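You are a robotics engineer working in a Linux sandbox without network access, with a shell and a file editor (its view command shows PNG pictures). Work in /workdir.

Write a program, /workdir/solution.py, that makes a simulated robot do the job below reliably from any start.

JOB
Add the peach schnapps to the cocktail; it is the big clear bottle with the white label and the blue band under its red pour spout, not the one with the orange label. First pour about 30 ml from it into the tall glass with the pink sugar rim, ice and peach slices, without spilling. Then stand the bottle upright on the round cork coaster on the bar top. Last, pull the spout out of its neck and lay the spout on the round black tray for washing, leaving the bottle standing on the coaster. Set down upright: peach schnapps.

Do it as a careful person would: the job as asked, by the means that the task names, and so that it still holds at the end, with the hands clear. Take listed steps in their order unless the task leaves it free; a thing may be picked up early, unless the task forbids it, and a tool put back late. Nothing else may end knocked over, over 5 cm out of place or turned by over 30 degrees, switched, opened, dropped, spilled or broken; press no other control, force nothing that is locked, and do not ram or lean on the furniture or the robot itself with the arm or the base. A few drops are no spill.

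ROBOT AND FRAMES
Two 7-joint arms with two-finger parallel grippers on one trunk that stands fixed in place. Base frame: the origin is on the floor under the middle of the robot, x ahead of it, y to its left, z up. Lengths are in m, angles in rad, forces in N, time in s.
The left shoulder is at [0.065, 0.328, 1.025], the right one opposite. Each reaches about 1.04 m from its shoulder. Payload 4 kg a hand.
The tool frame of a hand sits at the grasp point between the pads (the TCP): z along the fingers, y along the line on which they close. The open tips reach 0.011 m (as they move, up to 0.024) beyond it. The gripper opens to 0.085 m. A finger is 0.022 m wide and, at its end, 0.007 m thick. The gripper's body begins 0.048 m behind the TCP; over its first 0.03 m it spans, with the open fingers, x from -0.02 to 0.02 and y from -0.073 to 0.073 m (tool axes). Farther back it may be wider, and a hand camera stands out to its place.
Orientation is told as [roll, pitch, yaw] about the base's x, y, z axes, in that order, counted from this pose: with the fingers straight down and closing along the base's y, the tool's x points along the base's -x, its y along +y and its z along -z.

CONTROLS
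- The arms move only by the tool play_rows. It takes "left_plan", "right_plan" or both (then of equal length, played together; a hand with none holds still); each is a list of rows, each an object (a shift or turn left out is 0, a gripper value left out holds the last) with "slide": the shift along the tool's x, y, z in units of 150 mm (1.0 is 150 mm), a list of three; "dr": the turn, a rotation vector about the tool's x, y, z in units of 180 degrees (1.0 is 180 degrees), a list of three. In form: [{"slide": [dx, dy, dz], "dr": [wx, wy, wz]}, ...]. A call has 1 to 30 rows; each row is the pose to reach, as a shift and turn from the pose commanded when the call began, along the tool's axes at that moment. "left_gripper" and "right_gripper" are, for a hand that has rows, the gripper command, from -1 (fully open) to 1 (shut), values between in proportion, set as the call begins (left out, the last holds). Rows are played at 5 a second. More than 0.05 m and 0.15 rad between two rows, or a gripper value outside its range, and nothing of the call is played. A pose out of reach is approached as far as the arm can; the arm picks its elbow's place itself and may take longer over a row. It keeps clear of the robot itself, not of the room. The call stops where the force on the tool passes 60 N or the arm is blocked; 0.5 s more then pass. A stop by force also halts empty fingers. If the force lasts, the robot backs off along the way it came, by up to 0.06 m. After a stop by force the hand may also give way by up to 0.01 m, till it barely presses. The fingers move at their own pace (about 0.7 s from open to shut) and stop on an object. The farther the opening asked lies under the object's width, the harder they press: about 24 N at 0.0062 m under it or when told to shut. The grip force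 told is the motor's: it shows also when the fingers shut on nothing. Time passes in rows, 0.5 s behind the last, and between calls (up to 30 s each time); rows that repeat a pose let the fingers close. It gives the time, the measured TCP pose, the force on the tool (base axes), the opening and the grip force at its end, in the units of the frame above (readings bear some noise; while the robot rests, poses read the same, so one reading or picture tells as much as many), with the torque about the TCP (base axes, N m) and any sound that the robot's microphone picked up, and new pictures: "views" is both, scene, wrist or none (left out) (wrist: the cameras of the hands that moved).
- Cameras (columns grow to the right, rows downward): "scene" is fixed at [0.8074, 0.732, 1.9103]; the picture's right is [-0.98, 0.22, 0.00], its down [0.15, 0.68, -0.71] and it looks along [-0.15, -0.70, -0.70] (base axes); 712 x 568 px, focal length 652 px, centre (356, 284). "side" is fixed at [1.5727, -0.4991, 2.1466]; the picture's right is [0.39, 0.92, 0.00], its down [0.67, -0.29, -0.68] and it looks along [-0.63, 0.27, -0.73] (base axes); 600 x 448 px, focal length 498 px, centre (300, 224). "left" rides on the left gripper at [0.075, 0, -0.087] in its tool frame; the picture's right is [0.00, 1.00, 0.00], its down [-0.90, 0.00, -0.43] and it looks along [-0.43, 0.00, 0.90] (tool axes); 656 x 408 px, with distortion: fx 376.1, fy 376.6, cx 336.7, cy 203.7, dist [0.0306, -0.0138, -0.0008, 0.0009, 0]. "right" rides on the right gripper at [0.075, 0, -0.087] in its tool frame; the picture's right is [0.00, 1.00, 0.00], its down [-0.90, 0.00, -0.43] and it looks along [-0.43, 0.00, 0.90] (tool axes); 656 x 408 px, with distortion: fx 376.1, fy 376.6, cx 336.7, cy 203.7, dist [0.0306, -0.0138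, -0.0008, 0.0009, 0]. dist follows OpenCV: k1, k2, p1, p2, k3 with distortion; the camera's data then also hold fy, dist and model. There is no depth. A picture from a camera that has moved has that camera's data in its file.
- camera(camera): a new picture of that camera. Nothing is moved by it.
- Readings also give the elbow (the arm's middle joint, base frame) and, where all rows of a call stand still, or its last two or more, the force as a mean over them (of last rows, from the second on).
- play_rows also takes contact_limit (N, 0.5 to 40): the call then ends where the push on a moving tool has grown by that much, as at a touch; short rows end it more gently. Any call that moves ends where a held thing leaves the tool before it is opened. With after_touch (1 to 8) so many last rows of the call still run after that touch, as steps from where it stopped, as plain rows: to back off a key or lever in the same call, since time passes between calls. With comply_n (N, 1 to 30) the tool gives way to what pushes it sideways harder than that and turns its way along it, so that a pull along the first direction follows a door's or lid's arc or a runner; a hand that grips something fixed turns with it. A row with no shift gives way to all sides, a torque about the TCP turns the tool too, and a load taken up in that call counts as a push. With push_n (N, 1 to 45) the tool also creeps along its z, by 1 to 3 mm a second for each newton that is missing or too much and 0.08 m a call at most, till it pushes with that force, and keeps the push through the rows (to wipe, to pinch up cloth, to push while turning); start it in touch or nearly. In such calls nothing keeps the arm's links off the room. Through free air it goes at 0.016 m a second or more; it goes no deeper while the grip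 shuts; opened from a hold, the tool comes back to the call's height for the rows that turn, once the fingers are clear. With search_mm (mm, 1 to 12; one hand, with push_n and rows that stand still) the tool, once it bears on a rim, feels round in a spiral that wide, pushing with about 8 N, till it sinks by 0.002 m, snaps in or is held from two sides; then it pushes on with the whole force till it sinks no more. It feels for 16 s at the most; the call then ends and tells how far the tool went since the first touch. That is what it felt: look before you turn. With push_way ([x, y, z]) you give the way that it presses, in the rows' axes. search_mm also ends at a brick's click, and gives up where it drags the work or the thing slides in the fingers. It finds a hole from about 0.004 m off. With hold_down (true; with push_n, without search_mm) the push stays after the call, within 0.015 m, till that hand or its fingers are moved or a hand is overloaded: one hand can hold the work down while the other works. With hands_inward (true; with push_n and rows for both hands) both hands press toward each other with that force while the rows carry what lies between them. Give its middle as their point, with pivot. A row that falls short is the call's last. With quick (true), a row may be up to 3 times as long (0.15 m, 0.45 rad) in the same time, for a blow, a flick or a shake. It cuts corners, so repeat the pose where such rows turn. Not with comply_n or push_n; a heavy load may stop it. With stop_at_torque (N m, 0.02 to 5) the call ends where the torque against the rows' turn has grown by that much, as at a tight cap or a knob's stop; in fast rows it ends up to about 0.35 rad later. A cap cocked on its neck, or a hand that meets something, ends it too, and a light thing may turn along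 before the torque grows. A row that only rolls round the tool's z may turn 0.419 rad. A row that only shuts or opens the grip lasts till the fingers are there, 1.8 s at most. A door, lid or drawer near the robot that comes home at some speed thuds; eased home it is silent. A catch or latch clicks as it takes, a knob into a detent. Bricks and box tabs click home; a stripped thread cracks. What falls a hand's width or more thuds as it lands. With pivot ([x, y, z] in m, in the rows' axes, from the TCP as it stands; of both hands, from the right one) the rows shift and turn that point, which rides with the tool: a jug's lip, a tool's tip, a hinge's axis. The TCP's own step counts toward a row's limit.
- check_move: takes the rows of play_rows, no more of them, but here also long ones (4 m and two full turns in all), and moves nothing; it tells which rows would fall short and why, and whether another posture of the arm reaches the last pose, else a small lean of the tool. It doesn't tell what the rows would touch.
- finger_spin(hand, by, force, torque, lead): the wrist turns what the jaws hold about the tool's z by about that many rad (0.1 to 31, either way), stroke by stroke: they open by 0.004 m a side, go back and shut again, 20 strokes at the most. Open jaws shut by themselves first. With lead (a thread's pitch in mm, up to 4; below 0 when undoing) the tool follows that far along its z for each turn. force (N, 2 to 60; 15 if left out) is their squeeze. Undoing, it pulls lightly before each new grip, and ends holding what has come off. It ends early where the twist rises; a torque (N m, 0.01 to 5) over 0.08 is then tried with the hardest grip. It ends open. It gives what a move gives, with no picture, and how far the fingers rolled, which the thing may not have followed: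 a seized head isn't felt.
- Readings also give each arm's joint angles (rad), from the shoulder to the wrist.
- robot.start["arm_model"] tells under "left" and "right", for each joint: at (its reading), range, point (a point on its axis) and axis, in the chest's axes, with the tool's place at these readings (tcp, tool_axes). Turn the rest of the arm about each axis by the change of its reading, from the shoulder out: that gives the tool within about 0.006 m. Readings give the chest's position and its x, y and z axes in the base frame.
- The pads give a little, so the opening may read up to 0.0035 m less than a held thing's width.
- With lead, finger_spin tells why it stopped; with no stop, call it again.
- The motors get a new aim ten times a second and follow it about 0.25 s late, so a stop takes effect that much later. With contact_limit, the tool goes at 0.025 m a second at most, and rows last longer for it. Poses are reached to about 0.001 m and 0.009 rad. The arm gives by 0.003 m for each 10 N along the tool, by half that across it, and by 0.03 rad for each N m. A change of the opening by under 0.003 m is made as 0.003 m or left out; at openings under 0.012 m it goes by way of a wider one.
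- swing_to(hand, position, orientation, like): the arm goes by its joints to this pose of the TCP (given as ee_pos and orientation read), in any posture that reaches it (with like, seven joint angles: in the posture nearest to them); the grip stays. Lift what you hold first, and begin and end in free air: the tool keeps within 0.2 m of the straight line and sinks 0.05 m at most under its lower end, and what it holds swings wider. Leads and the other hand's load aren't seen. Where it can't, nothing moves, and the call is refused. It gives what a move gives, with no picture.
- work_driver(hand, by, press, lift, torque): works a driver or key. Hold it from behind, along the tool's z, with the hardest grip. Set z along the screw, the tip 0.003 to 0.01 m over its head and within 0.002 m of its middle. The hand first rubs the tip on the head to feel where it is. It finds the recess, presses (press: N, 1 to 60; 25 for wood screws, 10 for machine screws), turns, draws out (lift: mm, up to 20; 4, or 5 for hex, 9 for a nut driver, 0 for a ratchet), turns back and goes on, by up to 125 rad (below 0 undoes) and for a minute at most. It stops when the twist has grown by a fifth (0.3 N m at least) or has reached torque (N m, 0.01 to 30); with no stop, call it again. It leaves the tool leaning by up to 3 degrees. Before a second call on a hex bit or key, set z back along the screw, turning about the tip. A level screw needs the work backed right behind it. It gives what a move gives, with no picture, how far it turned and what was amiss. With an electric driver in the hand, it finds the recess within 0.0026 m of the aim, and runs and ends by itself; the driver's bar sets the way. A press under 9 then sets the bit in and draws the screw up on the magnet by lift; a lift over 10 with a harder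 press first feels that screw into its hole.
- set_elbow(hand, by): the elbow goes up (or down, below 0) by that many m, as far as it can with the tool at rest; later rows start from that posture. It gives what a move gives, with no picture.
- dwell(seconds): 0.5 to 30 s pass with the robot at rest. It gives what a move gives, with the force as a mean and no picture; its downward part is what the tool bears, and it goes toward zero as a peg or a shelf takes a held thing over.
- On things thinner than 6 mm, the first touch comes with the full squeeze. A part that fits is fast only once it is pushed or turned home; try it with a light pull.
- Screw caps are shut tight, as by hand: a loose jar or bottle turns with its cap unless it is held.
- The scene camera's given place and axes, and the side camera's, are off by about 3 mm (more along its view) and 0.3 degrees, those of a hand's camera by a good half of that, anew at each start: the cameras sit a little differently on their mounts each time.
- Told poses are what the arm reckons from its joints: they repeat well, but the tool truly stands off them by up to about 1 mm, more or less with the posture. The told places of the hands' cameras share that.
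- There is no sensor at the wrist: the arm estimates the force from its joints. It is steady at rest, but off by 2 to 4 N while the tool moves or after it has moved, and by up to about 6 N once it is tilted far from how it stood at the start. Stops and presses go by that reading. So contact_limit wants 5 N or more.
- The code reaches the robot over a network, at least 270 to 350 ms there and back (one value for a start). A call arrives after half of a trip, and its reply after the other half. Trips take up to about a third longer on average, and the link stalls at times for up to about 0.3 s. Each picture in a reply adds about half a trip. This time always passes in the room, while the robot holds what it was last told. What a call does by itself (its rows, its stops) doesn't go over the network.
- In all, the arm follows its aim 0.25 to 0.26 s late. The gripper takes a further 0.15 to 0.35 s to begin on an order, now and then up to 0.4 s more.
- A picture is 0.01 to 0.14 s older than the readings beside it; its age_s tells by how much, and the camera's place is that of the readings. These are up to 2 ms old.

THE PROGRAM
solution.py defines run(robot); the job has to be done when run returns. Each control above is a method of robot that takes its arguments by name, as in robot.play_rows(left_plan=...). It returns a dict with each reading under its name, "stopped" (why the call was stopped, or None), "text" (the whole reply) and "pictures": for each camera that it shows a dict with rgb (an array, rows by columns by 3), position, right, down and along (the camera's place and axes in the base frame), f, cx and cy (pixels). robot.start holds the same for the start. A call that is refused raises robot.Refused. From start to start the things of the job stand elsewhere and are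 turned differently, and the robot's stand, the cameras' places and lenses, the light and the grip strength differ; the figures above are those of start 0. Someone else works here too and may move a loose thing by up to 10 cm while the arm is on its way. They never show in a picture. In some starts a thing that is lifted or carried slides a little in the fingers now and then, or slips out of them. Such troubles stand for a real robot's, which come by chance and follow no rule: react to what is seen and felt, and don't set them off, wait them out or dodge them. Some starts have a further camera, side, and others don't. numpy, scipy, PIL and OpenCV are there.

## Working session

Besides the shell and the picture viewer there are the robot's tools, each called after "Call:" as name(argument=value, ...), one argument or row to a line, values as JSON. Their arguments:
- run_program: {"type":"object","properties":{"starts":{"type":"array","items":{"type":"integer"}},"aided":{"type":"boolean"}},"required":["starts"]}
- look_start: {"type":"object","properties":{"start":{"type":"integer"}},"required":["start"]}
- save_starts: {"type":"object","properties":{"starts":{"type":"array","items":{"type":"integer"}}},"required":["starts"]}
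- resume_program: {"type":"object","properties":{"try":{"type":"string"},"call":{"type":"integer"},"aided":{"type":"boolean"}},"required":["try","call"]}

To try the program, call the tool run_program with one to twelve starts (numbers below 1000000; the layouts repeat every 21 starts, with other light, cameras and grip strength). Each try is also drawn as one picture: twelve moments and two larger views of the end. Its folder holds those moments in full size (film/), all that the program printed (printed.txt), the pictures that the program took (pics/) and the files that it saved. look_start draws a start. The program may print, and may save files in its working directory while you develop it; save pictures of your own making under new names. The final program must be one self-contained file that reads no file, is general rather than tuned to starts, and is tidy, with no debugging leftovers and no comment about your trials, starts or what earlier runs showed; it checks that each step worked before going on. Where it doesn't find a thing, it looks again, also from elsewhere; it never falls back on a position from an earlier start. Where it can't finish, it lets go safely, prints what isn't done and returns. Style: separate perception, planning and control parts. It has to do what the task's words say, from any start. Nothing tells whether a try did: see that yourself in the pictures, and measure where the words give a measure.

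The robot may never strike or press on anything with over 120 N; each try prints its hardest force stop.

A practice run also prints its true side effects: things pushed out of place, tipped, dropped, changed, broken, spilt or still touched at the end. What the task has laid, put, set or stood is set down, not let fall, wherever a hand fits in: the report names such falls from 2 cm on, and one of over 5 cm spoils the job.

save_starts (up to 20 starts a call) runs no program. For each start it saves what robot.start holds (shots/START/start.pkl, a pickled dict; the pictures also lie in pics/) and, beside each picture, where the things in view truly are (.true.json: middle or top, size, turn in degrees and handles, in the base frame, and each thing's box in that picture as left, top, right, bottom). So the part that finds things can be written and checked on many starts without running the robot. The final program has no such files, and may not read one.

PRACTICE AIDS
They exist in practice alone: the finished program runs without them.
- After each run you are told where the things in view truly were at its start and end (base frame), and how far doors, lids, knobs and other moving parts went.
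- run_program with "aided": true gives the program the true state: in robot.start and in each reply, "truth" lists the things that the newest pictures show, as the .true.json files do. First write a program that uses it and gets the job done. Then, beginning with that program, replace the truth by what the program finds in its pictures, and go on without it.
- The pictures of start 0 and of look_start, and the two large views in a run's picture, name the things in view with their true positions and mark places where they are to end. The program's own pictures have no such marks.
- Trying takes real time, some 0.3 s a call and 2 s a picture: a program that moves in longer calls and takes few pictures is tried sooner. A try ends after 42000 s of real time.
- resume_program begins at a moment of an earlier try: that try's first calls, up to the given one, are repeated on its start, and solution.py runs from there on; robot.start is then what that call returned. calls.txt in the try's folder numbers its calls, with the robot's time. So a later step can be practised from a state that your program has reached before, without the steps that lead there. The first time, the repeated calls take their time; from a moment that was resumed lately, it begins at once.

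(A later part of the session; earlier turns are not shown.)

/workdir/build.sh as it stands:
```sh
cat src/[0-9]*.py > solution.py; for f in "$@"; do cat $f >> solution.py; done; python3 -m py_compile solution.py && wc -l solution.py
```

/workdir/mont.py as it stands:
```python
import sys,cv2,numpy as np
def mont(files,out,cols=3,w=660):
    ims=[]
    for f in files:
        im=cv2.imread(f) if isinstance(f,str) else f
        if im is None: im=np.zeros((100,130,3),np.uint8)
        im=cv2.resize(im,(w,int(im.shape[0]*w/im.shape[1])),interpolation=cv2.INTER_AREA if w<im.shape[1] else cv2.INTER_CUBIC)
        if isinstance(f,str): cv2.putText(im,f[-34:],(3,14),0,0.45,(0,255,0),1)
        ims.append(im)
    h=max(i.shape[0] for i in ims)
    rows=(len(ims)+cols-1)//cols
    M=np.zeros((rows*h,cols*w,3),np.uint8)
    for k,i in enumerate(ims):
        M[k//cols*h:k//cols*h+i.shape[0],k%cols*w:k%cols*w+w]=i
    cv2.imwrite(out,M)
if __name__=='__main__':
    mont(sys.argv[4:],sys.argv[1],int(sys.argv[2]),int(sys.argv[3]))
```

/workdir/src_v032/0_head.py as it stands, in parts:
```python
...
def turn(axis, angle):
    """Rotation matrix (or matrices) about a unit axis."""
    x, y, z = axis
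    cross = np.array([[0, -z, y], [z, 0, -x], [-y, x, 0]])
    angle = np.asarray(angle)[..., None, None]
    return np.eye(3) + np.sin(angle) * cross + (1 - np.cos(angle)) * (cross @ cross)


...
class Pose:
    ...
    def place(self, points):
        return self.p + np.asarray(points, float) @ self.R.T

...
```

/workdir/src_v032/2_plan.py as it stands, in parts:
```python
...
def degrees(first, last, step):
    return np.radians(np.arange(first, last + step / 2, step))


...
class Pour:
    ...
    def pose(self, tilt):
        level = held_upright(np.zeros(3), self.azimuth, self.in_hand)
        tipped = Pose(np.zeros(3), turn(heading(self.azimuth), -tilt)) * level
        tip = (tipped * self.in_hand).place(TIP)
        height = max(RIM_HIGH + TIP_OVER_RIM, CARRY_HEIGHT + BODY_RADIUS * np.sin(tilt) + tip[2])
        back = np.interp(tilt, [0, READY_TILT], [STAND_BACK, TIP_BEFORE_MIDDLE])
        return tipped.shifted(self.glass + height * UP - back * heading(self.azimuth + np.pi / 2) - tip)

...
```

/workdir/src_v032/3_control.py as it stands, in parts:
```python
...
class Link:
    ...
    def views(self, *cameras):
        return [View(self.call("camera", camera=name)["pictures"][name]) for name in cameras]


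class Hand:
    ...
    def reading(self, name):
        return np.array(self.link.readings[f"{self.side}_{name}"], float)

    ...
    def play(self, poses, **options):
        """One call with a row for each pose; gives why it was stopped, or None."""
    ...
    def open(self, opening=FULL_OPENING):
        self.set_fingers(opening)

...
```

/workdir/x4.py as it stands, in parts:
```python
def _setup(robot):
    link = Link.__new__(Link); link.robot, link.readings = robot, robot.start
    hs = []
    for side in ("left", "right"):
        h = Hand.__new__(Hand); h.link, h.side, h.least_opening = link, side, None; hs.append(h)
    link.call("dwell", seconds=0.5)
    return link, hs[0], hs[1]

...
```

Call:
run_program(
  starts=[73,74,77,79,84,85,86,87,88,89,90,91],
)

```text
start 73: the program ran to its end; ended at 196 s after 94 calls; force stops 0; side effects: none; picture: runs/032_start73/film.png
truly, at the start (base frame, m): peach schnapps bottle middle [0.462, -0.226, 1.091], turned -14.0 degrees; sugar-rimmed glass middle [0.644, 0.038, 1.058], turned 90.0 degrees; coaster middle [0.473, 0.018, 0.948], turned 109.0 degrees; round tray middle [0.965, 0.045, 0.957], turned 86.0 degrees; pour spout middle [0.462, -0.226, 1.252], turned -14.0 degrees; peach vodka bottle middle [0.66, -0.318, 1.088], turned 114.0 degrees; pour spout middle [0.66, -0.318, 1.246], turned 114.0 degrees; twist-off cap middle [0.815, -0.305, 1.171], turned 120.0 degrees; peach bellini bottle middle [0.815, -0.305, 1.058], turned 120.0 degrees; ice cube middle [0.685, 0.416, 1.001], turned 48.0 degrees; ice cube middle [0.672, 0.462, 0.995], turned 94.0 degrees; peach slice middle [0.698, -0.57, 0.958], turned -90.0 degrees; peach bowl middle [0.72, -0.57, 0.973], turned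 90.0 degrees; ice cube middle [0.711, 0.403, 0.992], turned 108.0 degrees; peach slice middle [0.742, -0.57, 0.958], turned 90.0 degrees; ice cube middle [0.714, 0.437, 0.993], turned 106.0 degrees
truly, at the end (base frame, m): peach schnapps bottle middle [0.47, 0.014, 1.097], turned -1.0 degrees; sugar-rimmed glass middle [0.644, 0.038, 1.058], turned 90.0 degrees; coaster middle [0.473, 0.018, 0.948], turned 109.0 degrees; round tray middle [0.965, 0.045, 0.957], turned 86.0 degrees; ice cube middle [0.637, 0.051, 1.166], turned 97.0 degrees; ice cube middle [0.654, 0.053, 1.138], turned 84.0 degrees; ice cube middle [0.624, 0.043, 1.14], turned 84.0 degrees; ice cube middle [0.651, 0.024, 1.138], turned 88.0 degrees; pour spout middle [0.66, -0.318, 1.246], turned 114.0 degrees; plain tall glass middle [0.83, 0.285, 1.058], turned 90.0 degrees; ice cube middle [0.735, 0.41, 1.012], turned 84.0 degrees; ice cube middle [0.685, 0.416, 1.001], turned 48.0 degrees; ice cube middle [0.772, 0.406, 1.015], turned 123.0 degrees; ice cube middle [0.711, 0.403, 0.992], turned 108.0 degrees; ice cube middle [0.714, 0.437, 0.993], turned 106.0 degrees; ice cube middle [0.672, 0.462, 0.995], turned 94.0 degrees
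truly, parts that move: scored flap turns from 0 (shut) to 80 (open) degrees: 0 at the start, 0 to 0 on the way, 0 at the end; ring pull turns from 0 (shut) to 85 (open) degrees: -0 at the start, -0 to -0 on the way, -0 at the end
By the level, which is a rough check, 31 ml have left the bottle.
Done: the schnapps is poured, the bottle stands on the coaster, the spout lies on the tray.

start 74: the program ran to its end; ended at 174 s after 96 calls; force stops 0; side effects: none; picture: runs/032_start74/film.png
truly, at the start (base frame, m): peach schnapps bottle middle [0.503, -0.104, 1.091], turned -9.0 degrees; sugar-rimmed glass middle [0.744, -0.062, 1.058], turned 90.0 degrees; coaster middle [0.562, 0.113, 0.948], turned 81.0 degrees; round tray middle [1.024, -0.076, 0.957], turned 90.0 degrees; pour spout middle [0.503, -0.104, 1.252], turned -9.0 degrees; peach vodka bottle middle [0.76, -0.418, 1.088], turned 114.0 degrees; pour spout middle [0.76, -0.418, 1.246], turned 114.0 degrees; ice cube middle [0.772, 0.362, 0.995], turned 94.0 degrees; ice cube middle [0.785, 0.316, 1.001], turned 48.0 degrees; ice cube middle [0.791, 0.401, 0.993], turned 103.0 degrees; ice cube middle [0.724, -0.057, 1.14], turned 84.0 degrees
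truly, at the end (base frame, m): peach schnapps bottle middle [0.563, 0.114, 1.097], turned 36.0 degrees; sugar-rimmed glass middle [0.744, -0.062, 1.058], turned 90.0 degrees; coaster middle [0.563, 0.112, 0.948], turned 81.0 degrees; round tray middle [1.024, -0.076, 0.957], turned 90.0 degrees; ice cube middle [0.737, -0.049, 1.166], turned 97.0 degrees; ice cube middle [0.754, -0.047, 1.138], turned 84.0 degrees; ice cube middle [0.724, -0.057, 1.14], turned 84.0 degrees; ice cube middle [0.751, -0.076, 1.138], turned 88.0 degrees; pour spout middle [0.76, -0.418, 1.246], turned 114.0 degrees; plain tall glass middle [0.93, 0.185, 1.058], turned 90.0 degrees; ice cube middle [0.785, 0.316, 1.001], turned 48.0 degrees; ice cube middle [0.835, 0.31, 1.012], turned 84.0 degrees; ice cube middle [0.811, 0.303, 0.992], turned 108.0 degrees; ice cube middle [0.872, 0.306, 1.015], turned 123.0 degrees; ice cube middle [0.772, 0.362, 0.995], turned 94.0 degrees; ice cube middle [0.814, 0.337, 0.993], turned 106.0 degrees
truly, parts that move: scored flap turns from 0 (shut) to 80 (open) degrees: 0 at the start, 0 to 0 on the way, 0 at the end; ring pull turns from 0 (shut) to 85 (open) degrees: -0 at the start, -0 to -0 on the way, -0 at the end
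By the level, which is a rough check, 41 ml have left the bottle.
Done: the schnapps is poured, the bottle stands on the coaster, the spout lies on the tray.

start 77: the program ran to its end; ended at 171 s after 87 calls; force stops 0; side effects: none; picture: runs/032_start77/film.png
truly, at the start (base frame, m): peach schnapps bottle middle [0.46, -0.145, 1.091], turned 43.0 degrees; sugar-rimmed glass middle [0.644, -0.012, 1.058], turned 90.0 degrees; coaster middle [0.473, 0.054, 0.948], turned -60.0 degrees; round tray middle [0.88, -0.01, 0.957], turned 90.0 degrees; pour spout middle [0.46, -0.145, 1.252], turned 43.0 degrees; peach vodka bottle middle [0.66, -0.368, 1.088], turned 114.0 degrees; pour spout middle [0.66, -0.368, 1.246], turned 114.0 degrees; ice cube middle [0.672, 0.412, 0.995], turned 94.0 degrees; ice cube middle [0.685, 0.366, 1.001], turned 48.0 degrees; ice cube middle [0.681, 0.38, 0.976], turned 106.0 degrees; ice cube middle [0.691, 0.451, 0.993], turned 103.0 degrees; ice cube middle [0.711, 0.353, 0.992], turned 108.0 degrees; ice cube middle [0.704, 0.417, 0.994], turned -135.0 degrees; ice cube middle [0.714, 0.387, 0.993], turned 106.0 degrees; ice cube middle [0.735, 0.36, 1.012], turned 84.0 degrees; ice cube middle [0.725, 0.446, 0.989], turned 149.0 degrees
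truly, at the end (base frame, m): peach schnapps bottle middle [0.473, 0.054, 1.097], turned 2.0 degrees; sugar-rimmed glass middle [0.644, -0.012, 1.058], turned 90.0 degrees; coaster middle [0.473, 0.054, 0.948], turned -60.0 degrees; round tray middle [0.88, -0.01, 0.957], turned 90.0 degrees; ice cube middle [0.637, 0.001, 1.166], turned 97.0 degrees; ice cube middle [0.624, -0.007, 1.139], turned 84.0 degrees; ice cube middle [0.654, 0.003, 1.138], turned 85.0 degrees; ice cube middle [0.651, -0.026, 1.138], turned 88.0 degrees; pour spout middle [0.66, -0.368, 1.246], turned 114.0 degrees; ice cube middle [0.685, 0.366, 1.001], turned 48.0 degrees; ice cube middle [0.735, 0.36, 1.012], turned 84.0 degrees; ice cube middle [0.711, 0.353, 0.992], turned 108.0 degrees; ice cube middle [0.672, 0.412, 0.995], turned 94.0 degrees; plain tall glass middle [0.83, 0.235, 1.058], turned 90.0 degrees; ice cube middle [0.772, 0.356, 1.015], turned 123.0 degrees; ice cube middle [0.714, 0.387, 0.993], turned 106.0 degrees
truly, parts that move: scored flap turns from 0 (shut) to 80 (open) degrees: 0 at the start, 0 to 0 on the way, 0 at the end; ring pull turns from 0 (shut) to 85 (open) degrees: -0 at the start, -0 to -0 on the way, -0 at the end
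By the level, which is a rough check, 30 ml have left the bottle.
Done: the schnapps is poured, the bottle stands on the coaster, the spout lies on the tray.

start 79: the program ran to its end; ended at 276 s after 204 calls; force stops 0; side effects: schnapps/cap on the floor; schnapps broken; spilled 564 ml or g; something was spilt; picture: runs/032_start79/film.png
truly, at the start (base frame, m): peach schnapps bottle middle [0.555, -0.137, 1.091], turned 21.0 degrees; sugar-rimmed glass middle [0.694, -0.012, 1.058], turned 90.0 degrees; coaster middle [0.539, 0.065, 0.948], turned -153.0 degrees; round tray middle [0.93, -0.01, 0.957], turned 90.0 degrees; pour spout middle [0.555, -0.137, 1.252], turned 21.0 degrees; peach vodka bottle middle [0.71, -0.368, 1.088], turned 114.0 degrees; pour spout middle [0.71, -0.368, 1.246], turned 114.0 degrees; ice cube middle [0.722, 0.412, 0.995], turned 94.0 degrees; ice cube middle [0.741, 0.451, 0.993], turned 103.0 degrees; ice cube middle [0.754, 0.417, 0.994], turned -135.0 degrees; ice cube middle [0.764, 0.387, 0.993], turned 106.0 degrees; ice cube middle [0.785, 0.36, 1.012], turned 84.0 degrees; ice bucket middle [0.785, 0.41, 1.005], turned 90.0 degrees; paper straw middle [0.728, 0.588, 1.053], turned -132.0 degrees; ice cube middle [0.79, 0.424, 1.006], turned 156.0 degrees; ice cube middle [0.674, -0.007, 1.14], turned 84.0 degrees
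truly, at the end (base frame, m): peach schnapps bottle middle [-5.871, 9.868, -60.005], turned 122.0 degrees; sugar-rimmed glass middle [0.694, -0.012, 1.058], turned 90.0 degrees; coaster middle [0.539, 0.065, 0.948], turned -153.0 degrees; round tray middle [0.93, -0.01, 0.957], turned 90.0 degrees
truly, parts that move: scored flap turns from 0 (shut) to 80 (open) degrees: 0 at the start, 0 to 0 on the way, 0 at the end; ring pull turns from 0 (shut) to 85 (open) degrees: -0 at the start, -0 to -0 on the way, -0 at the end
Setback: the left fingers have closed on nothing.
Setback: the schnapps bottle is not to be seen.
Setback: the schnapps bottle is not to be seen.
Setback: the schnapps bottle is not to be seen.
Setback: the schnapps bottle is not to be seen.
Setback: the schnapps bottle is not to be seen.
Setback: the schnapps bottle is not to be seen.
Setback: the schnapps bottle is not to be seen.
Not done: standing the bottle on the coaster; pulling the spout; laying the spout on the tray.

start 84: the program ran to its end; ended at 181 s after 97 calls; force stops 0; side effects: none; picture: runs/032_start84/film.png
truly, at the start (base frame, m): peach schnapps bottle middle [0.511, -0.035, 1.091], turned -34.0 degrees; sugar-rimmed glass middle [0.694, -0.012, 1.058], turned 90.0 degrees; coaster middle [0.545, 0.209, 0.948], turned 98.0 degrees; round tray middle [0.983, -0.001, 0.957], turned -90.0 degrees; peach vodka bottle middle [0.71, -0.368, 1.088], turned 114.0 degrees; pour spout middle [0.511, -0.035, 1.252], turned -34.0 degrees; pour spout middle [0.71, -0.368, 1.246], turned 114.0 degrees; ice cube middle [0.722, 0.412, 0.995], turned 94.0 degrees; ice cube middle [0.735, 0.366, 1.001], turned 48.0 degrees; ice cube middle [0.731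, 0.38, 0.976], turned 106.0 degrees; ice cube middle [0.741, 0.451, 0.993], turned 103.0 degrees; ice cube middle [0.761, 0.353, 0.992], turned 108.0 degrees; ice cube middle [0.754, 0.417, 0.994], turned -135.0 degrees; ice cube middle [0.764, 0.387, 0.993], turned 106.0 degrees; ice cube middle [0.785, 0.36, 1.012], turned 84.0 degrees; ice bucket middle [0.785, 0.41, 1.005], turned 90.0 degrees
truly, at the end (base frame, m): peach schnapps bottle middle [0.542, 0.209, 1.097], turned 25.0 degrees; sugar-rimmed glass middle [0.694, -0.012, 1.058], turned 90.0 degrees; coaster middle [0.544, 0.208, 0.948], turned 98.0 degrees; round tray middle [0.984, -0.001, 0.957], turned -90.0 degrees; ice cube middle [0.687, 0.001, 1.166], turned 97.0 degrees; ice cube middle [0.704, 0.003, 1.138], turned 84.0 degrees; ice cube middle [0.701, -0.026, 1.138], turned 88.0 degrees; ice cube middle [0.735, 0.366, 1.001], turned 48.0 degrees; ice cube middle [0.785, 0.36, 1.012], turned 84.0 degrees; plain tall glass middle [0.88, 0.235, 1.058], turned 90.0 degrees; ice cube middle [0.761, 0.353, 0.992], turned 108.0 degrees; ice cube middle [0.822, 0.356, 1.015], turned 123.0 degrees; ice cube middle [0.722, 0.412, 0.995], turned 94.0 degrees; ice cube middle [0.764, 0.387, 0.993], turned 106.0 degrees; ice cube middle [0.731, 0.38, 0.976], turned 106.0 degrees; ice cube middle [0.754, 0.417, 0.994], turned -135.0 degrees
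truly, parts that move: scored flap turns from 0 (shut) to 80 (open) degrees: 0 at the start, 0 to 0 on the way, 0 at the end; ring pull turns from 0 (shut) to 85 (open) degrees: -0 at the start, -0 to -0 on the way, -0 at the end
By the level, which is a rough check, 31 ml have left the bottle.
Done: the schnapps is poured, the bottle stands on the coaster, the spout lies on the tray.

start 85: the program ran to its end; ended at 202 s after 102 calls; force stops 0; side effects: none; picture: runs/032_start85/film.png
truly, at the start (base frame, m): peach schnapps bottle middle [0.556, -0.269, 1.091], turned -121.0 degrees; sugar-rimmed glass middle [0.694, -0.062, 1.058], turned 90.0 degrees; coaster middle [0.5, 0.012, 0.948], turned -144.0 degrees; round tray middle [0.93, -0.06, 0.957], turned 90.0 degrees; pour spout middle [0.556, -0.269, 1.252], turned -121.0 degrees; peach vodka bottle middle [0.71, -0.418, 1.088], turned 114.0 degrees; pour spout middle [0.71, -0.418, 1.246], turned 114.0 degrees; ice cube middle [0.722, 0.362, 0.995], turned 94.0 degrees; ice cube middle [0.735, 0.316, 1.001], turned 48.0 degrees; ice cube middle [0.741, 0.401, 0.993], turned 103.0 degrees; ice cube middle [0.754, 0.367, 0.994], turned -135.0 degrees; ice cube middle [0.674, -0.057, 1.14], turned 84.0 degrees; ice cube middle [0.764, 0.337, 0.993], turned 106.0 degrees; paper straw middle [0.728, 0.538, 1.053], turned -132.0 degrees; ice cube middle [0.701, -0.076, 1.139], turned 88.0 degrees; paper straw middle [0.72, 0.563, 1.053], turned 166.0 degrees
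truly, at the end (base frame, m): peach schnapps bottle middle [0.502, 0.016, 1.097], turned 19.0 degrees; sugar-rimmed glass middle [0.694, -0.062, 1.058], turned 90.0 degrees; coaster middle [0.501, 0.012, 0.948], turned -143.0 degrees; round tray middle [0.93, -0.06, 0.957], turned 90.0 degrees; ice cube middle [0.687, -0.049, 1.166], turned 97.0 degrees; ice cube middle [0.674, -0.057, 1.139], turned 84.0 degrees; ice cube middle [0.704, -0.047, 1.138], turned 85.0 degrees; ice cube middle [0.701, -0.076, 1.138], turned 88.0 degrees; ice cube middle [0.735, 0.316, 1.001], turned 48.0 degrees; ice cube middle [0.785, 0.31, 1.012], turned 84.0 degrees; ice cube middle [0.722, 0.362, 0.995], turned 94.0 degrees; plain tall glass middle [0.88, 0.185, 1.058], turned 90.0 degrees; ice cube middle [0.822, 0.306, 1.015], turned 123.0 degrees; ice cube middle [0.764, 0.337, 0.993], turned 106.0 degrees
truly, parts that move: scored flap turns from 0 (shut) to 80 (open) degrees: 0 at the start, 0 to 0 on the way, 0 at the end; ring pull turns from 0 (shut) to 85 (open) degrees: -0 at the start, -0 to -0 on the way, -0 at the end
By the level, which is a rough check, 32 ml have left the bottle.
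Done: the schnapps is poured, the bottle stands on the coaster, the spout lies on the tray.

start 86: the program ran to its end; ended at 175 s after 91 calls; force stops 0; side effects: none; picture: runs/032_start86/film.png
truly, at the start (base frame, m): peach schnapps bottle middle [0.507, -0.093, 1.091], turned 80.0 degrees; sugar-rimmed glass middle [0.744, 0.038, 1.058], turned 90.0 degrees; coaster middle [0.617, 0.168, 0.948], turned -1.0 degrees; round tray middle [1.033, 0.016, 0.957], turned -93.0 degrees; pour spout middle [0.507, -0.093, 1.252], turned 80.0 degrees; peach vodka bottle middle [0.76, -0.318, 1.088], turned 114.0 degrees; pour spout middle [0.76, -0.318, 1.246], turned 114.0 degrees; ice cube middle [0.772, 0.462, 0.995], turned 94.0 degrees
truly, at the end (base frame, m): peach schnapps bottle middle [0.618, 0.167, 1.097], turned 64.0 degrees; sugar-rimmed glass middle [0.744, 0.038, 1.058], turned 90.0 degrees; coaster middle [0.618, 0.168, 0.948], turned -1.0 degrees; round tray middle [1.033, 0.016, 0.957], turned -93.0 degrees; ice cube middle [0.737, 0.051, 1.166], turned 97.0 degrees; ice cube middle [0.754, 0.053, 1.138], turned 84.0 degrees; ice cube middle [0.724, 0.043, 1.14], turned 84.0 degrees; ice cube middle [0.751, 0.024, 1.138], turned 88.0 degrees; pour spout middle [0.76, -0.318, 1.246], turned 114.0 degrees; plain tall glass middle [0.93, 0.285, 1.058], turned 90.0 degrees; ice cube middle [0.835, 0.41, 1.012], turned 84.0 degrees; ice cube middle [0.872, 0.406, 1.015], turned 123.0 degrees; ice cube middle [0.814, 0.437, 0.993], turned 106.0 degrees; ice cube middle [0.772, 0.462, 0.995], turned 94.0 degrees
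truly, parts that move: scored flap turns from 0 (shut) to 80 (open) degrees: 0 at the start, 0 to 0 on the way, 0 at the end; ring pull turns from 0 (shut) to 85 (open) degrees: -0 at the start, -0 to -0 on the way, -0 at the end
By the level, which is a rough check, 40 ml have left the bottle.
Done: the schnapps is poured, the bottle stands on the coaster, the spout lies on the tray.

start 87: the program ran to its end; ended at 196 s after 94 calls; force stops 0; side effects: none; picture: runs/032_start87/film.png
truly, at the start (base frame, m): peach schnapps bottle middle [0.608, -0.294, 1.091], turned -77.0 degrees; sugar-rimmed glass middle [0.694, -0.062, 1.058], turned 90.0 degrees; coaster middle [0.522, -0.071, 0.948], turned 134.0 degrees; round tray middle [1.003, -0.068, 0.957], turned 5.0 degrees; pour spout middle [0.608, -0.294, 1.252], turned -77.0 degrees; peach vodka bottle middle [0.71, -0.418, 1.088], turned 114.0 degrees; pour spout middle [0.71, -0.418, 1.246], turned 114.0 degrees; ice cube middle [0.722, 0.362, 0.995], turned 94.0 degrees; ice cube middle [0.735, 0.316, 1.001], turned 48.0 degrees; ice cube middle [0.741, 0.401, 0.993], turned 103.0 degrees; ice cube middle [0.754, 0.367, 0.994], turned -135.0 degrees; ice cube middle [0.674, -0.057, 1.14], turned 84.0 degrees; ice cube middle [0.761, 0.303, 0.992], turned 108.0 degrees; paper straw middle [0.722, 0.549, 1.053], turned -165.0 degrees; paper straw middle [0.728, 0.538, 1.053], turned -132.0 degrees; ice cube middle [0.701, -0.076, 1.139], turned 88.0 degrees
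truly, at the end (base frame, m): peach schnapps bottle middle [0.517, -0.07, 1.097], turned 4.0 degrees; sugar-rimmed glass middle [0.694, -0.062, 1.058], turned 90.0 degrees; coaster middle [0.521, -0.072, 0.948], turned 134.0 degrees; round tray middle [1.003, -0.068, 0.957], turned 5.0 degrees; ice cube middle [0.687, -0.049, 1.166], turned 97.0 degrees; ice cube middle [0.704, -0.047, 1.138], turned 84.0 degrees; ice cube middle [0.674, -0.057, 1.139], turned 84.0 degrees; ice cube middle [0.701, -0.076, 1.138], turned 88.0 degrees; pour spout middle [0.71, -0.418, 1.246], turned 114.0 degrees; plain tall glass middle [0.88, 0.185, 1.058], turned 90.0 degrees; ice cube middle [0.735, 0.316, 1.001], turned 48.0 degrees; ice cube middle [0.761, 0.303, 0.992], turned 108.0 degrees; ice cube middle [0.722, 0.362, 0.995], turned 94.0 degrees; ice cube middle [0.846, 0.34, 1.015], turned 98.0 degrees; ice cube middle [0.754, 0.367, 0.994], turned -135.0 degrees; ice cube middle [0.79, 0.374, 1.006], turned 156.0 degrees
truly, parts that move: scored flap turns from 0 (shut) to 80 (open) degrees: 0 at the start, 0 to 0 on the way, 0 at the end; ring pull turns from 0 (shut) to 85 (open) degrees: -0 at the start, -0 to -0 on the way, -0 at the end
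By the level, which is a rough check, 28 ml have left the bottle.
Done: the schnapps is poured, the bottle stands on the coaster, the spout lies on the tray.

start 88: the program ran to its end; ended at 197 s after 99 calls; force stops 0; side effects: none; picture: runs/032_start88/film.png
truly, at the start (base frame, m): peach schnapps bottle middle [0.534, -0.259, 1.091], turned -31.0 degrees; sugar-rimmed glass middle [0.694, -0.012, 1.058], turned 90.0 degrees; coaster middle [0.464, 0.142, 0.948], turned 123.0 degrees; round tray middle [0.93, -0.01, 0.957], turned 90.0 degrees; pour spout middle [0.534, -0.259, 1.252], turned -31.0 degrees; peach vodka bottle middle [0.71, -0.368, 1.088], turned 114.0 degrees; pour spout middle [0.71, -0.368, 1.246], turned 114.0 degrees; ice cube middle [0.722, 0.412, 0.995], turned 94.0 degrees; ice cube middle [0.741, 0.451, 0.993], turned 103.0 degrees; ice cube middle [0.754, 0.417, 0.994], turned -135.0 degrees; ice cube middle [0.764, 0.387, 0.993], turned 106.0 degrees; ice bucket middle [0.785, 0.41, 1.005], turned 90.0 degrees; paper straw middle [0.728, 0.588, 1.053], turned -132.0 degrees; ice cube middle [0.79, 0.424, 1.006], turned 156.0 degrees; paper straw middle [0.722, 0.599, 1.053], turned -165.0 degrees; ice cube middle [0.674, -0.007, 1.14], turned 84.0 degrees
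truly, at the end (base frame, m): peach schnapps bottle middle [0.467, 0.143, 1.097], turned 8.0 degrees; sugar-rimmed glass middle [0.694, -0.012, 1.058], turned 90.0 degrees; coaster middle [0.465, 0.142, 0.948], turned 123.0 degrees; round tray middle [0.93, -0.01, 0.957], turned 90.0 degrees; ice cube middle [0.687, 0.001, 1.166], turned 97.0 degrees; ice cube middle [0.704, 0.003, 1.138], turned 85.0 degrees; ice cube middle [0.674, -0.007, 1.139], turned 84.0 degrees; ice cube middle [0.785, 0.36, 1.012], turned 84.0 degrees; ice cube middle [0.822, 0.356, 1.015], turned 123.0 degrees; ice cube middle [0.701, -0.026, 1.138], turned 88.0 degrees; ice cube middle [0.722, 0.412, 0.995], turned 94.0 degrees; ice cube middle [0.764, 0.387, 0.993], turned 106.0 degrees; plain tall glass middle [0.88, 0.235, 1.058], turned 90.0 degrees; ice cube middle [0.79, 0.424, 1.006], turned 156.0 degrees; ice cube middle [0.754, 0.417, 0.994], turned -135.0 degrees; ice cube middle [0.846, 0.39, 1.015], turned 98.0 degrees
truly, parts that move: scored flap turns from 0 (shut) to 80 (open) degrees: 0 at the start, 0 to 0 on the way, 0 at the end; ring pull turns from 0 (shut) to 85 (open) degrees: -0 at the start, -0 to -0 on the way, -0 at the end
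By the level, which is a rough check, 28 ml have left the bottle.
Done: the schnapps is poured, the bottle stands on the coaster, the spout lies on the tray.

start 89: the program ran to its end; ended at 176 s after 93 calls; force stops 0; side effects: none; picture: runs/032_start89/film.png
truly, at the start (base frame, m): peach schnapps bottle middle [0.623, -0.106, 1.091], turned -12.0 degrees; sugar-rimmed glass middle [0.694, 0.038, 1.058], turned 90.0 degrees; coaster middle [0.486, 0.153, 0.948], turned -92.0 degrees; round tray middle [0.988, 0.024, 0.957], turned -94.0 degrees; peach vodka bottle middle [0.71, -0.318, 1.088], turned 114.0 degrees; pour spout middle [0.71, -0.318, 1.246], turned 114.0 degrees; pour spout middle [0.623, -0.106, 1.252], turned -12.0 degrees; ice cube middle [0.722, 0.462, 0.995], turned 94.0 degrees; ice cube middle [0.674, 0.043, 1.14], turned 84.0 degrees; ice cube middle [0.687, 0.051, 1.166], turned 97.0 degrees; ice cube middle [0.741, 0.501, 0.993], turned 103.0 degrees; ice cube middle [0.754, 0.467, 0.994], turned -135.0 degrees; ice cube middle [0.764, 0.437, 0.993], turned 106.0 degrees; ice cube middle [0.704, 0.053, 1.139], turned 84.0 degrees; ice cube middle [0.785, 0.41, 1.012], turned 84.0 degrees
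truly, at the end (base frame, m): peach schnapps bottle middle [0.486, 0.154, 1.097], turned 21.0 degrees; sugar-rimmed glass middle [0.694, 0.038, 1.058], turned 90.0 degrees; coaster middle [0.486, 0.152, 0.948], turned -92.0 degrees; round tray middle [0.988, 0.024, 0.957], turned -94.0 degrees; ice cube middle [0.687, 0.052, 1.164], turned 98.0 degrees; ice cube middle [0.704, 0.053, 1.137], turned 86.0 degrees; ice cube middle [0.674, 0.044, 1.138], turned 83.0 degrees; ice cube middle [0.701, 0.024, 1.137], turned 88.0 degrees; pour spout middle [0.71, -0.318, 1.246], turned 114.0 degrees; plain tall glass middle [0.88, 0.285, 1.058], turned 90.0 degrees; ice cube middle [0.785, 0.41, 1.012], turned 84.0 degrees; ice cube middle [0.822, 0.406, 1.015], turned 123.0 degrees; ice cube middle [0.764, 0.437, 0.993], turned 106.0 degrees; ice cube middle [0.722, 0.462, 0.995], turned 94.0 degrees; ice cube middle [0.846, 0.44, 1.015], turned 98.0 degrees
truly, parts that move: scored flap turns from 0 (shut) to 80 (open) degrees: 0 at the start, 0 to 0 on the way, 0 at the end; ring pull turns from 0 (shut) to 85 (open) degrees: -0 at the start, -0 to -0 on the way, -0 at the end
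By the level, which is a rough check, 29 ml have left the bottle.
Done: the schnapps is poured, the bottle stands on the coaster, the spout lies on the tray.

start 90: the program ran to its end; ended at 210 s after 100 calls; force stops 0; side effects: none; picture: runs/032_start90/film.png
truly, at the start (base frame, m): peach schnapps bottle middle [0.496, 0.027, 1.091], turned 64.0 degrees; sugar-rimmed glass middle [0.694, -0.012, 1.058], turned 90.0 degrees; coaster middle [0.532, 0.184, 0.948], turned -157.0 degrees; round tray middle [0.963, -0.02, 0.957], turned -9.0 degrees; peach vodka bottle middle [0.71, -0.368, 1.088], turned 114.0 degrees; pour spout middle [0.496, 0.027, 1.252], turned 64.0 degrees; pour spout middle [0.71, -0.368, 1.246], turned 114.0 degrees; ice cube middle [0.722, 0.412, 0.995], turned 94.0 degrees; ice cube middle [0.735, 0.366, 1.001], turned 48.0 degrees; ice cube middle [0.731, 0.38, 0.976], turned 106.0 degrees; ice cube middle [0.741, 0.451, 0.993], turned 103.0 degrees; ice cube middle [0.761, 0.353, 0.992], turned 108.0 degrees; ice cube middle [0.735, 0.442, 0.965], turned 69.0 degrees; ice cube middle [0.754, 0.417, 0.994], turned -135.0 degrees; ice cube middle [0.764, 0.387, 0.993], turned 106.0 degrees; ice cube middle [0.785, 0.36, 1.012], turned 84.0 degrees
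truly, at the end (base frame, m): peach schnapps bottle middle [0.528, 0.183, 1.097], turned 43.0 degrees; sugar-rimmed glass middle [0.694, -0.012, 1.058], turned 90.0 degrees; coaster middle [0.531, 0.183, 0.948], turned -157.0 degrees; round tray middle [0.963, -0.02, 0.957], turned -9.0 degrees; ice cube middle [0.687, 0.001, 1.166], turned 97.0 degrees; ice cube middle [0.674, -0.007, 1.139], turned 84.0 degrees; ice cube middle [0.704, 0.003, 1.138], turned 84.0 degrees; ice cube middle [0.701, -0.026, 1.138], turned 88.0 degrees; ice cube middle [0.735, 0.366, 1.001], turned 48.0 degrees; ice cube middle [0.785, 0.36, 1.012], turned 84.0 degrees; plain tall glass middle [0.88, 0.235, 1.058], turned 90.0 degrees; ice cube middle [0.761, 0.353, 0.992], turned 108.0 degrees; ice cube middle [0.822, 0.356, 1.015], turned 123.0 degrees; ice cube middle [0.722, 0.412, 0.995], turned 94.0 degrees; ice cube middle [0.764, 0.387, 0.993], turned 106.0 degrees; ice cube middle [0.731, 0.38, 0.976], turned 106.0 degrees
truly, parts that move: scored flap turns from 0 (shut) to 80 (open) degrees: 0 at the start, 0 to 0 on the way, 0 at the end; ring pull turns from 0 (shut) to 85 (open) degrees: -0 at the start, -0 to -0 on the way, -0 at the end
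By the level, which is a rough check, 34 ml have left the bottle.
Setback: the right fingers have closed on nothing.
Done: the schnapps is poured, the bottle stands on the coaster, the spout lies on the tray.

start 91: the program ran to its end; ended at 203 s after 104 calls; force stops 0; side effects: none; picture: runs/032_start91/film.png
truly, at the start (base frame, m): peach schnapps bottle middle [0.588, -0.193, 1.091], turned -59.0 degrees; sugar-rimmed glass middle [0.644, -0.012, 1.058], turned 90.0 degrees; coaster middle [0.54, 0.158, 0.948], turned 133.0 degrees; round tray middle [1.046, -0.012, 0.957], turned -95.0 degrees; pour spout middle [0.588, -0.193, 1.252], turned -59.0 degrees; peach vodka bottle middle [0.66, -0.368, 1.088], turned 114.0 degrees; pour spout middle [0.66, -0.368, 1.246], turned 114.0 degrees; ice cube middle [0.672, 0.412, 0.995], turned 94.0 degrees; ice cube middle [0.685, 0.366, 1.001], turned 48.0 degrees; ice cube middle [0.681, 0.38, 0.976], turned 106.0 degrees; ice cube middle [0.691, 0.451, 0.993], turned 103.0 degrees; ice cube middle [0.711, 0.353, 0.992], turned 108.0 degrees; ice cube middle [0.704, 0.417, 0.994], turned -135.0 degrees; ice cube middle [0.714, 0.387, 0.993], turned 106.0 degrees; ice cube middle [0.735, 0.36, 1.012], turned 84.0 degrees; ice cube middle [0.725, 0.446, 0.989], turned 149.0 degrees
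truly, at the end (base frame, m): peach schnapps bottle middle [0.539, 0.159, 1.097], turned 5.0 degrees; sugar-rimmed glass middle [0.644, -0.012, 1.058], turned 90.0 degrees; coaster middle [0.54, 0.158, 0.948], turned 133.0 degrees; round tray middle [1.046, -0.012, 0.957], turned -95.0 degrees; ice cube middle [0.637, 0.001, 1.166], turned 97.0 degrees; ice cube middle [0.624, -0.007, 1.139], turned 84.0 degrees; ice cube middle [0.651, -0.026, 1.138], turned 88.0 degrees; ice cube middle [0.654, 0.003, 1.138], turned 84.0 degrees; plain tall glass middle [0.83, 0.235, 1.058], turned 90.0 degrees; pour spout middle [0.66, -0.368, 1.246], turned 114.0 degrees; ice cube middle [0.772, 0.356, 1.015], turned 123.0 degrees; ice cube middle [0.735, 0.36, 1.012], turned 84.0 degrees; ice cube middle [0.685, 0.366, 1.001], turned 48.0 degrees; ice cube middle [0.796, 0.39, 1.015], turned 98.0 degrees; ice cube middle [0.711, 0.353, 0.992], turned 108.0 degrees; ice cube middle [0.786, 0.424, 1.018], turned 89.0 degrees
truly, parts that move: scored flap turns from 0 (shut) to 80 (open) degrees: 0 at the start, 0 to 0 on the way, 0 at the end; ring pull turns from 0 (shut) to 85 (open) degrees: -0 at the start, -0 to -0 on the way, -0 at the end
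By the level, which is a rough check, 24 ml have left the bottle.
Done: the schnapps is poured, the bottle stands on the coaster, the spout lies on the tray.
```

```bash
cd /workdir
sed -n 28,52p runs/032_start79/calls.txt | cut -c1-160; ls runs/032_start79/film runs/032_start79/pics/*png | xargs -n1 basename | head -48 | tr '\n' ' '
```

```text
28 63.5 s camera
29 65.4 s play_rows
30 65.8 s camera
31 68.3 s set_elbow
32 69.5 s play_rows
33 70.9 s play_rows
34 71.2 s camera
35 74.9 s play_rows
36 75.2 s camera
37 76.5 s play_rows
38 79.5 s play_rows
39 81.1 s play_rows
40 84.5 s play_rows
41 86.2 s play_rows
42 88.4 s play_rows
43 95.8 s swing_to
44 96.9 s play_rows
45 98.8 s play_rows
46 99.1 s camera
47 99.7 s camera
48 100.4 s camera
49 100.9 s camera
50 103.1 s play_rows
51 103.5 s camera
52 104.0 s camera
000_left.png 000_right.png 000_scene.png 000_side.png 010_left.png 011_right.png 012_scene.png 018_left.png 019_right.png 022_left.png 023_right.png 025_left.png 026_right.png 033_right.png 036_left.png 038_right.png 043_right.png 046_right.png 059_left.png 060_right.png 061_scene.png 062_side.png 064_right.png 065_scene.png 066_side.png 068_right.png 069_scene.png 070_side.png 072_right.png 073_scene.png 074_side.png 083_left.png 085_right.png 086_scene.png 087_side.png 089_right.png 090_scene.png 091_side.png 093_right.png 094_scene.png 095_side.png 097_right.png 098_scene.png 099_side.png 108_left.png 109_right.png 110_scene.png 111_side.png xargs: basename: terminated by signal 13
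```

View /workdir/runs/032_start79/film.png

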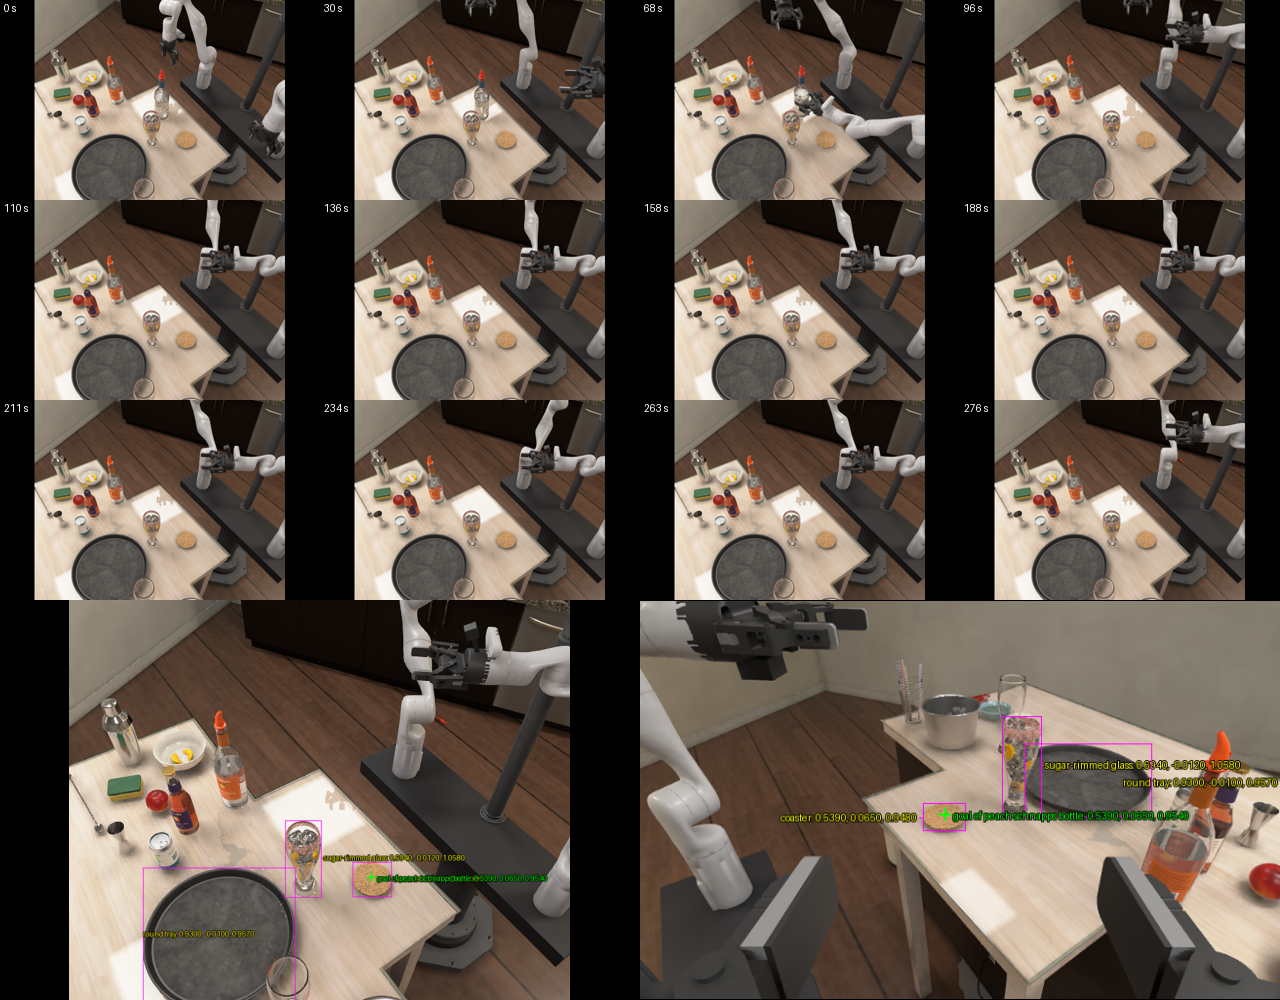

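```bash
cd /workdir && python3 mont.py tmp/o.png 2 656 runs/032_start79/pics/{033_right,036_left,043_right,046_right}.png; cat > x8.py <<'E'

def run(robot):
    s = robot.start
    for k in ("t", "left_ee_pos", "left_orientation", "left_contact_force", "left_ft_torque", "left_opening", "left_grip_force", "stopped"):
        print(k, s.get(k))
    print(s.get("text", "")[:300])
E
bash build.sh x8.py
```

```text
1718 solution.py
```

View /workdir/tmp/o.png

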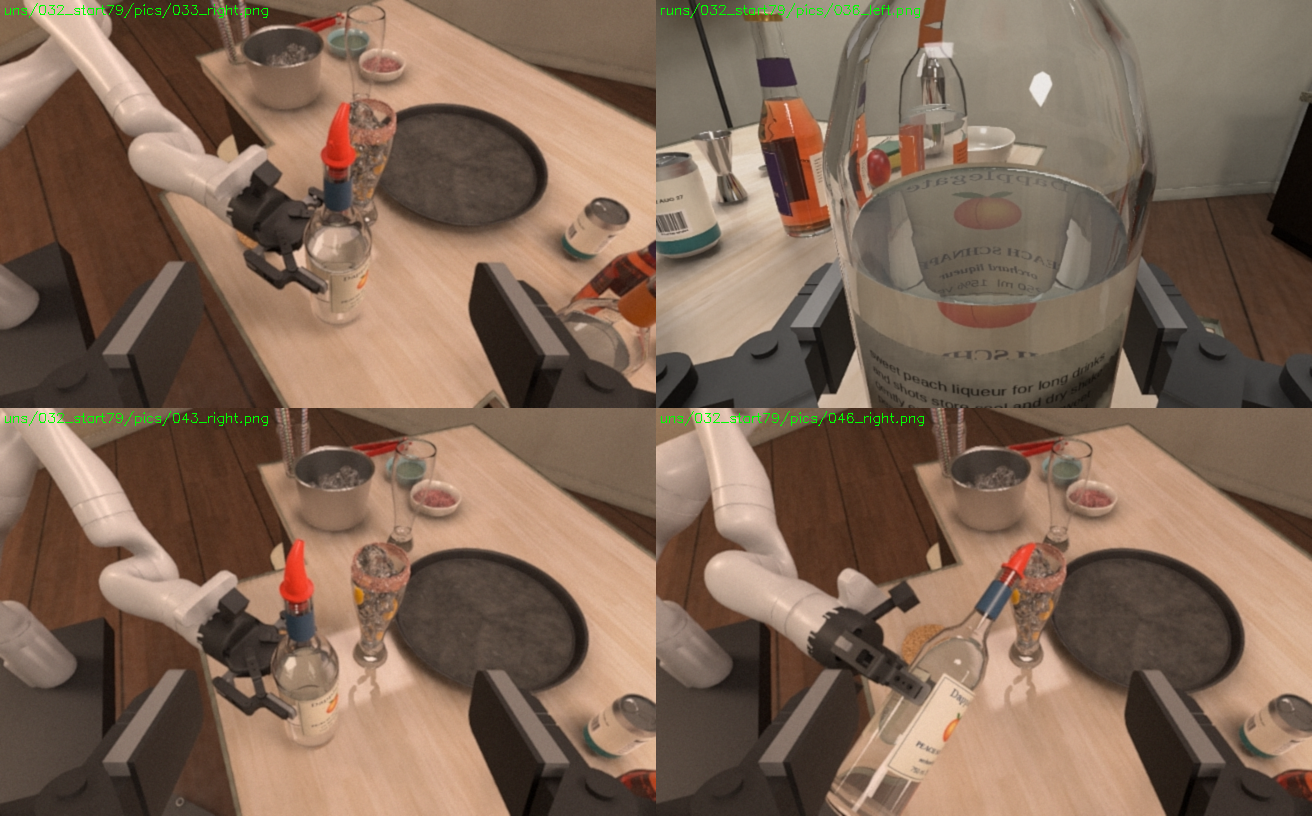

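Call:
resume_program(
  try="032_start79",
  call=38,
)

```text
start 79: the program ran to its end; ended at 80 s after 0 calls; force stops 0; side effects: schnapps/cap on the floor; schnapps broken; spilled 564 ml or g; something was spilt; picture: runs/033_start79/film.png
truly, at the start (base frame, m): peach schnapps bottle middle [0.555, -0.137, 1.091], turned 21.0 degrees; sugar-rimmed glass middle [0.694, -0.012, 1.058], turned 90.0 degrees; coaster middle [0.539, 0.065, 0.948], turned -153.0 degrees; round tray middle [0.93, -0.01, 0.957], turned 90.0 degrees; pour spout middle [0.555, -0.137, 1.252], turned 21.0 degrees; peach vodka bottle middle [0.71, -0.368, 1.088], turned 114.0 degrees; pour spout middle [0.71, -0.368, 1.246], turned 114.0 degrees; ice cube middle [0.722, 0.412, 0.995], turned 94.0 degrees; ice cube middle [0.741, 0.451, 0.993], turned 103.0 degrees; ice cube middle [0.754, 0.417, 0.994], turned -135.0 degrees; ice cube middle [0.764, 0.387, 0.993], turned 106.0 degrees; ice cube middle [0.785, 0.36, 1.012], turned 84.0 degrees; ice bucket middle [0.785, 0.41, 1.005], turned 90.0 degrees; paper straw middle [0.728, 0.588, 1.053], turned -132.0 degrees; ice cube middle [0.79, 0.424, 1.006], turned 156.0 degrees; ice cube middle [0.674, -0.007, 1.14], turned 84.0 degrees
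truly, at the end (base frame, m): peach schnapps bottle middle [0.599, -0.357, 0.984], turned 67.0 degrees; sugar-rimmed glass middle [0.694, -0.012, 1.058], turned 90.0 degrees; coaster middle [0.539, 0.065, 0.948], turned -153.0 degrees; round tray middle [0.93, -0.01, 0.957], turned 90.0 degrees; ice cube middle [0.687, 0.001, 1.166], turned 97.0 degrees; ice cube middle [0.674, -0.007, 1.14], turned 84.0 degrees; pour spout middle [0.71, -0.368, 1.246], turned 114.0 degrees; ice cube middle [0.701, -0.026, 1.138], turned 88.0 degrees; ice cube middle [0.704, 0.003, 1.138], turned 84.0 degrees; pour spout middle [0.734, -0.284, 1.031], turned 67.0 degrees; peach vodka bottle middle [0.71, -0.368, 1.088], turned 114.0 degrees; twist-off cap middle [0.865, -0.355, 1.171], turned 120.0 degrees
truly, parts that move: scored flap turns from 0 (shut) to 80 (open) degrees: 0 at the start, 0 to 0 on the way, 0 at the end; ring pull turns from 0 (shut) to 85 (open) degrees: -0 at the start, -0 to -0 on the way, -0 at the end
t 79.5
left_ee_pos [0.518, -0.1322, 1.2927]
left_orientation [1.574, -0.358, -2.534]
left_contact_force [1.2, 0.7, -4.0]
left_ft_torque [-0.67, -0.29, -0.22]
left_opening 0.0
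left_grip_force 22.7
stopped stopped in row 10 (left hand): the held thing left the tool; the commanded pose is now the measured one
t: 79.5
left_ee_pos: [0.518, -0.1322, 1.2927]
left_orientation: [1.574, -0.358, -2.534]
left_contact_force: [1.2, 0.7, -4.0]
left_ft_torque: [-0.67, -0.29, -0.22]
left_opening: 0.0
left_grip_force: 22.7
left_joint angles: [-0.332, 0.73, -1.627, 1.861, -0.517, -0.541, -0.716]
left_elbow: [0.3171, 0.4
```

```bash
cd /workdir
python3 - <<'E'
s=open('x4.py').read()
open('xs.py','w').write(s[:s.index("def run(robot)")])
open('x9.py','w').write('''
def run(robot):
    link, left, right = _setup(robot)
    p0 = left.pose
    tip = p0.place([0.2175, -0.011, 0])
    def st(n): print(n, "tilt", round(np.degrees(np.arccos(left.pose.R[2, 0])), 1), "zup", round(left.pose.R[2, 2], 3), "F", left.reading("contact_force"), "T", (left.reading("ft_torque") @ left.pose.R).round(2), "o", left.reading("opening"), left.reading("grip_force"))
    st("start"); link.views("left", "right")
    for k in range(1, 11):
        R = turn(p0.R[:, 2], -np.radians(5 * k))
        s = left.play([Pose(tip + R @ (p0.p - tip), R @ p0.R)]); st(k); link.views("left", "right")
        if s or left.reading("opening") < 0.05: print(s); break
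''')
E
bash build.sh xs.py x9.py
```

```text
1732 solution.py
```

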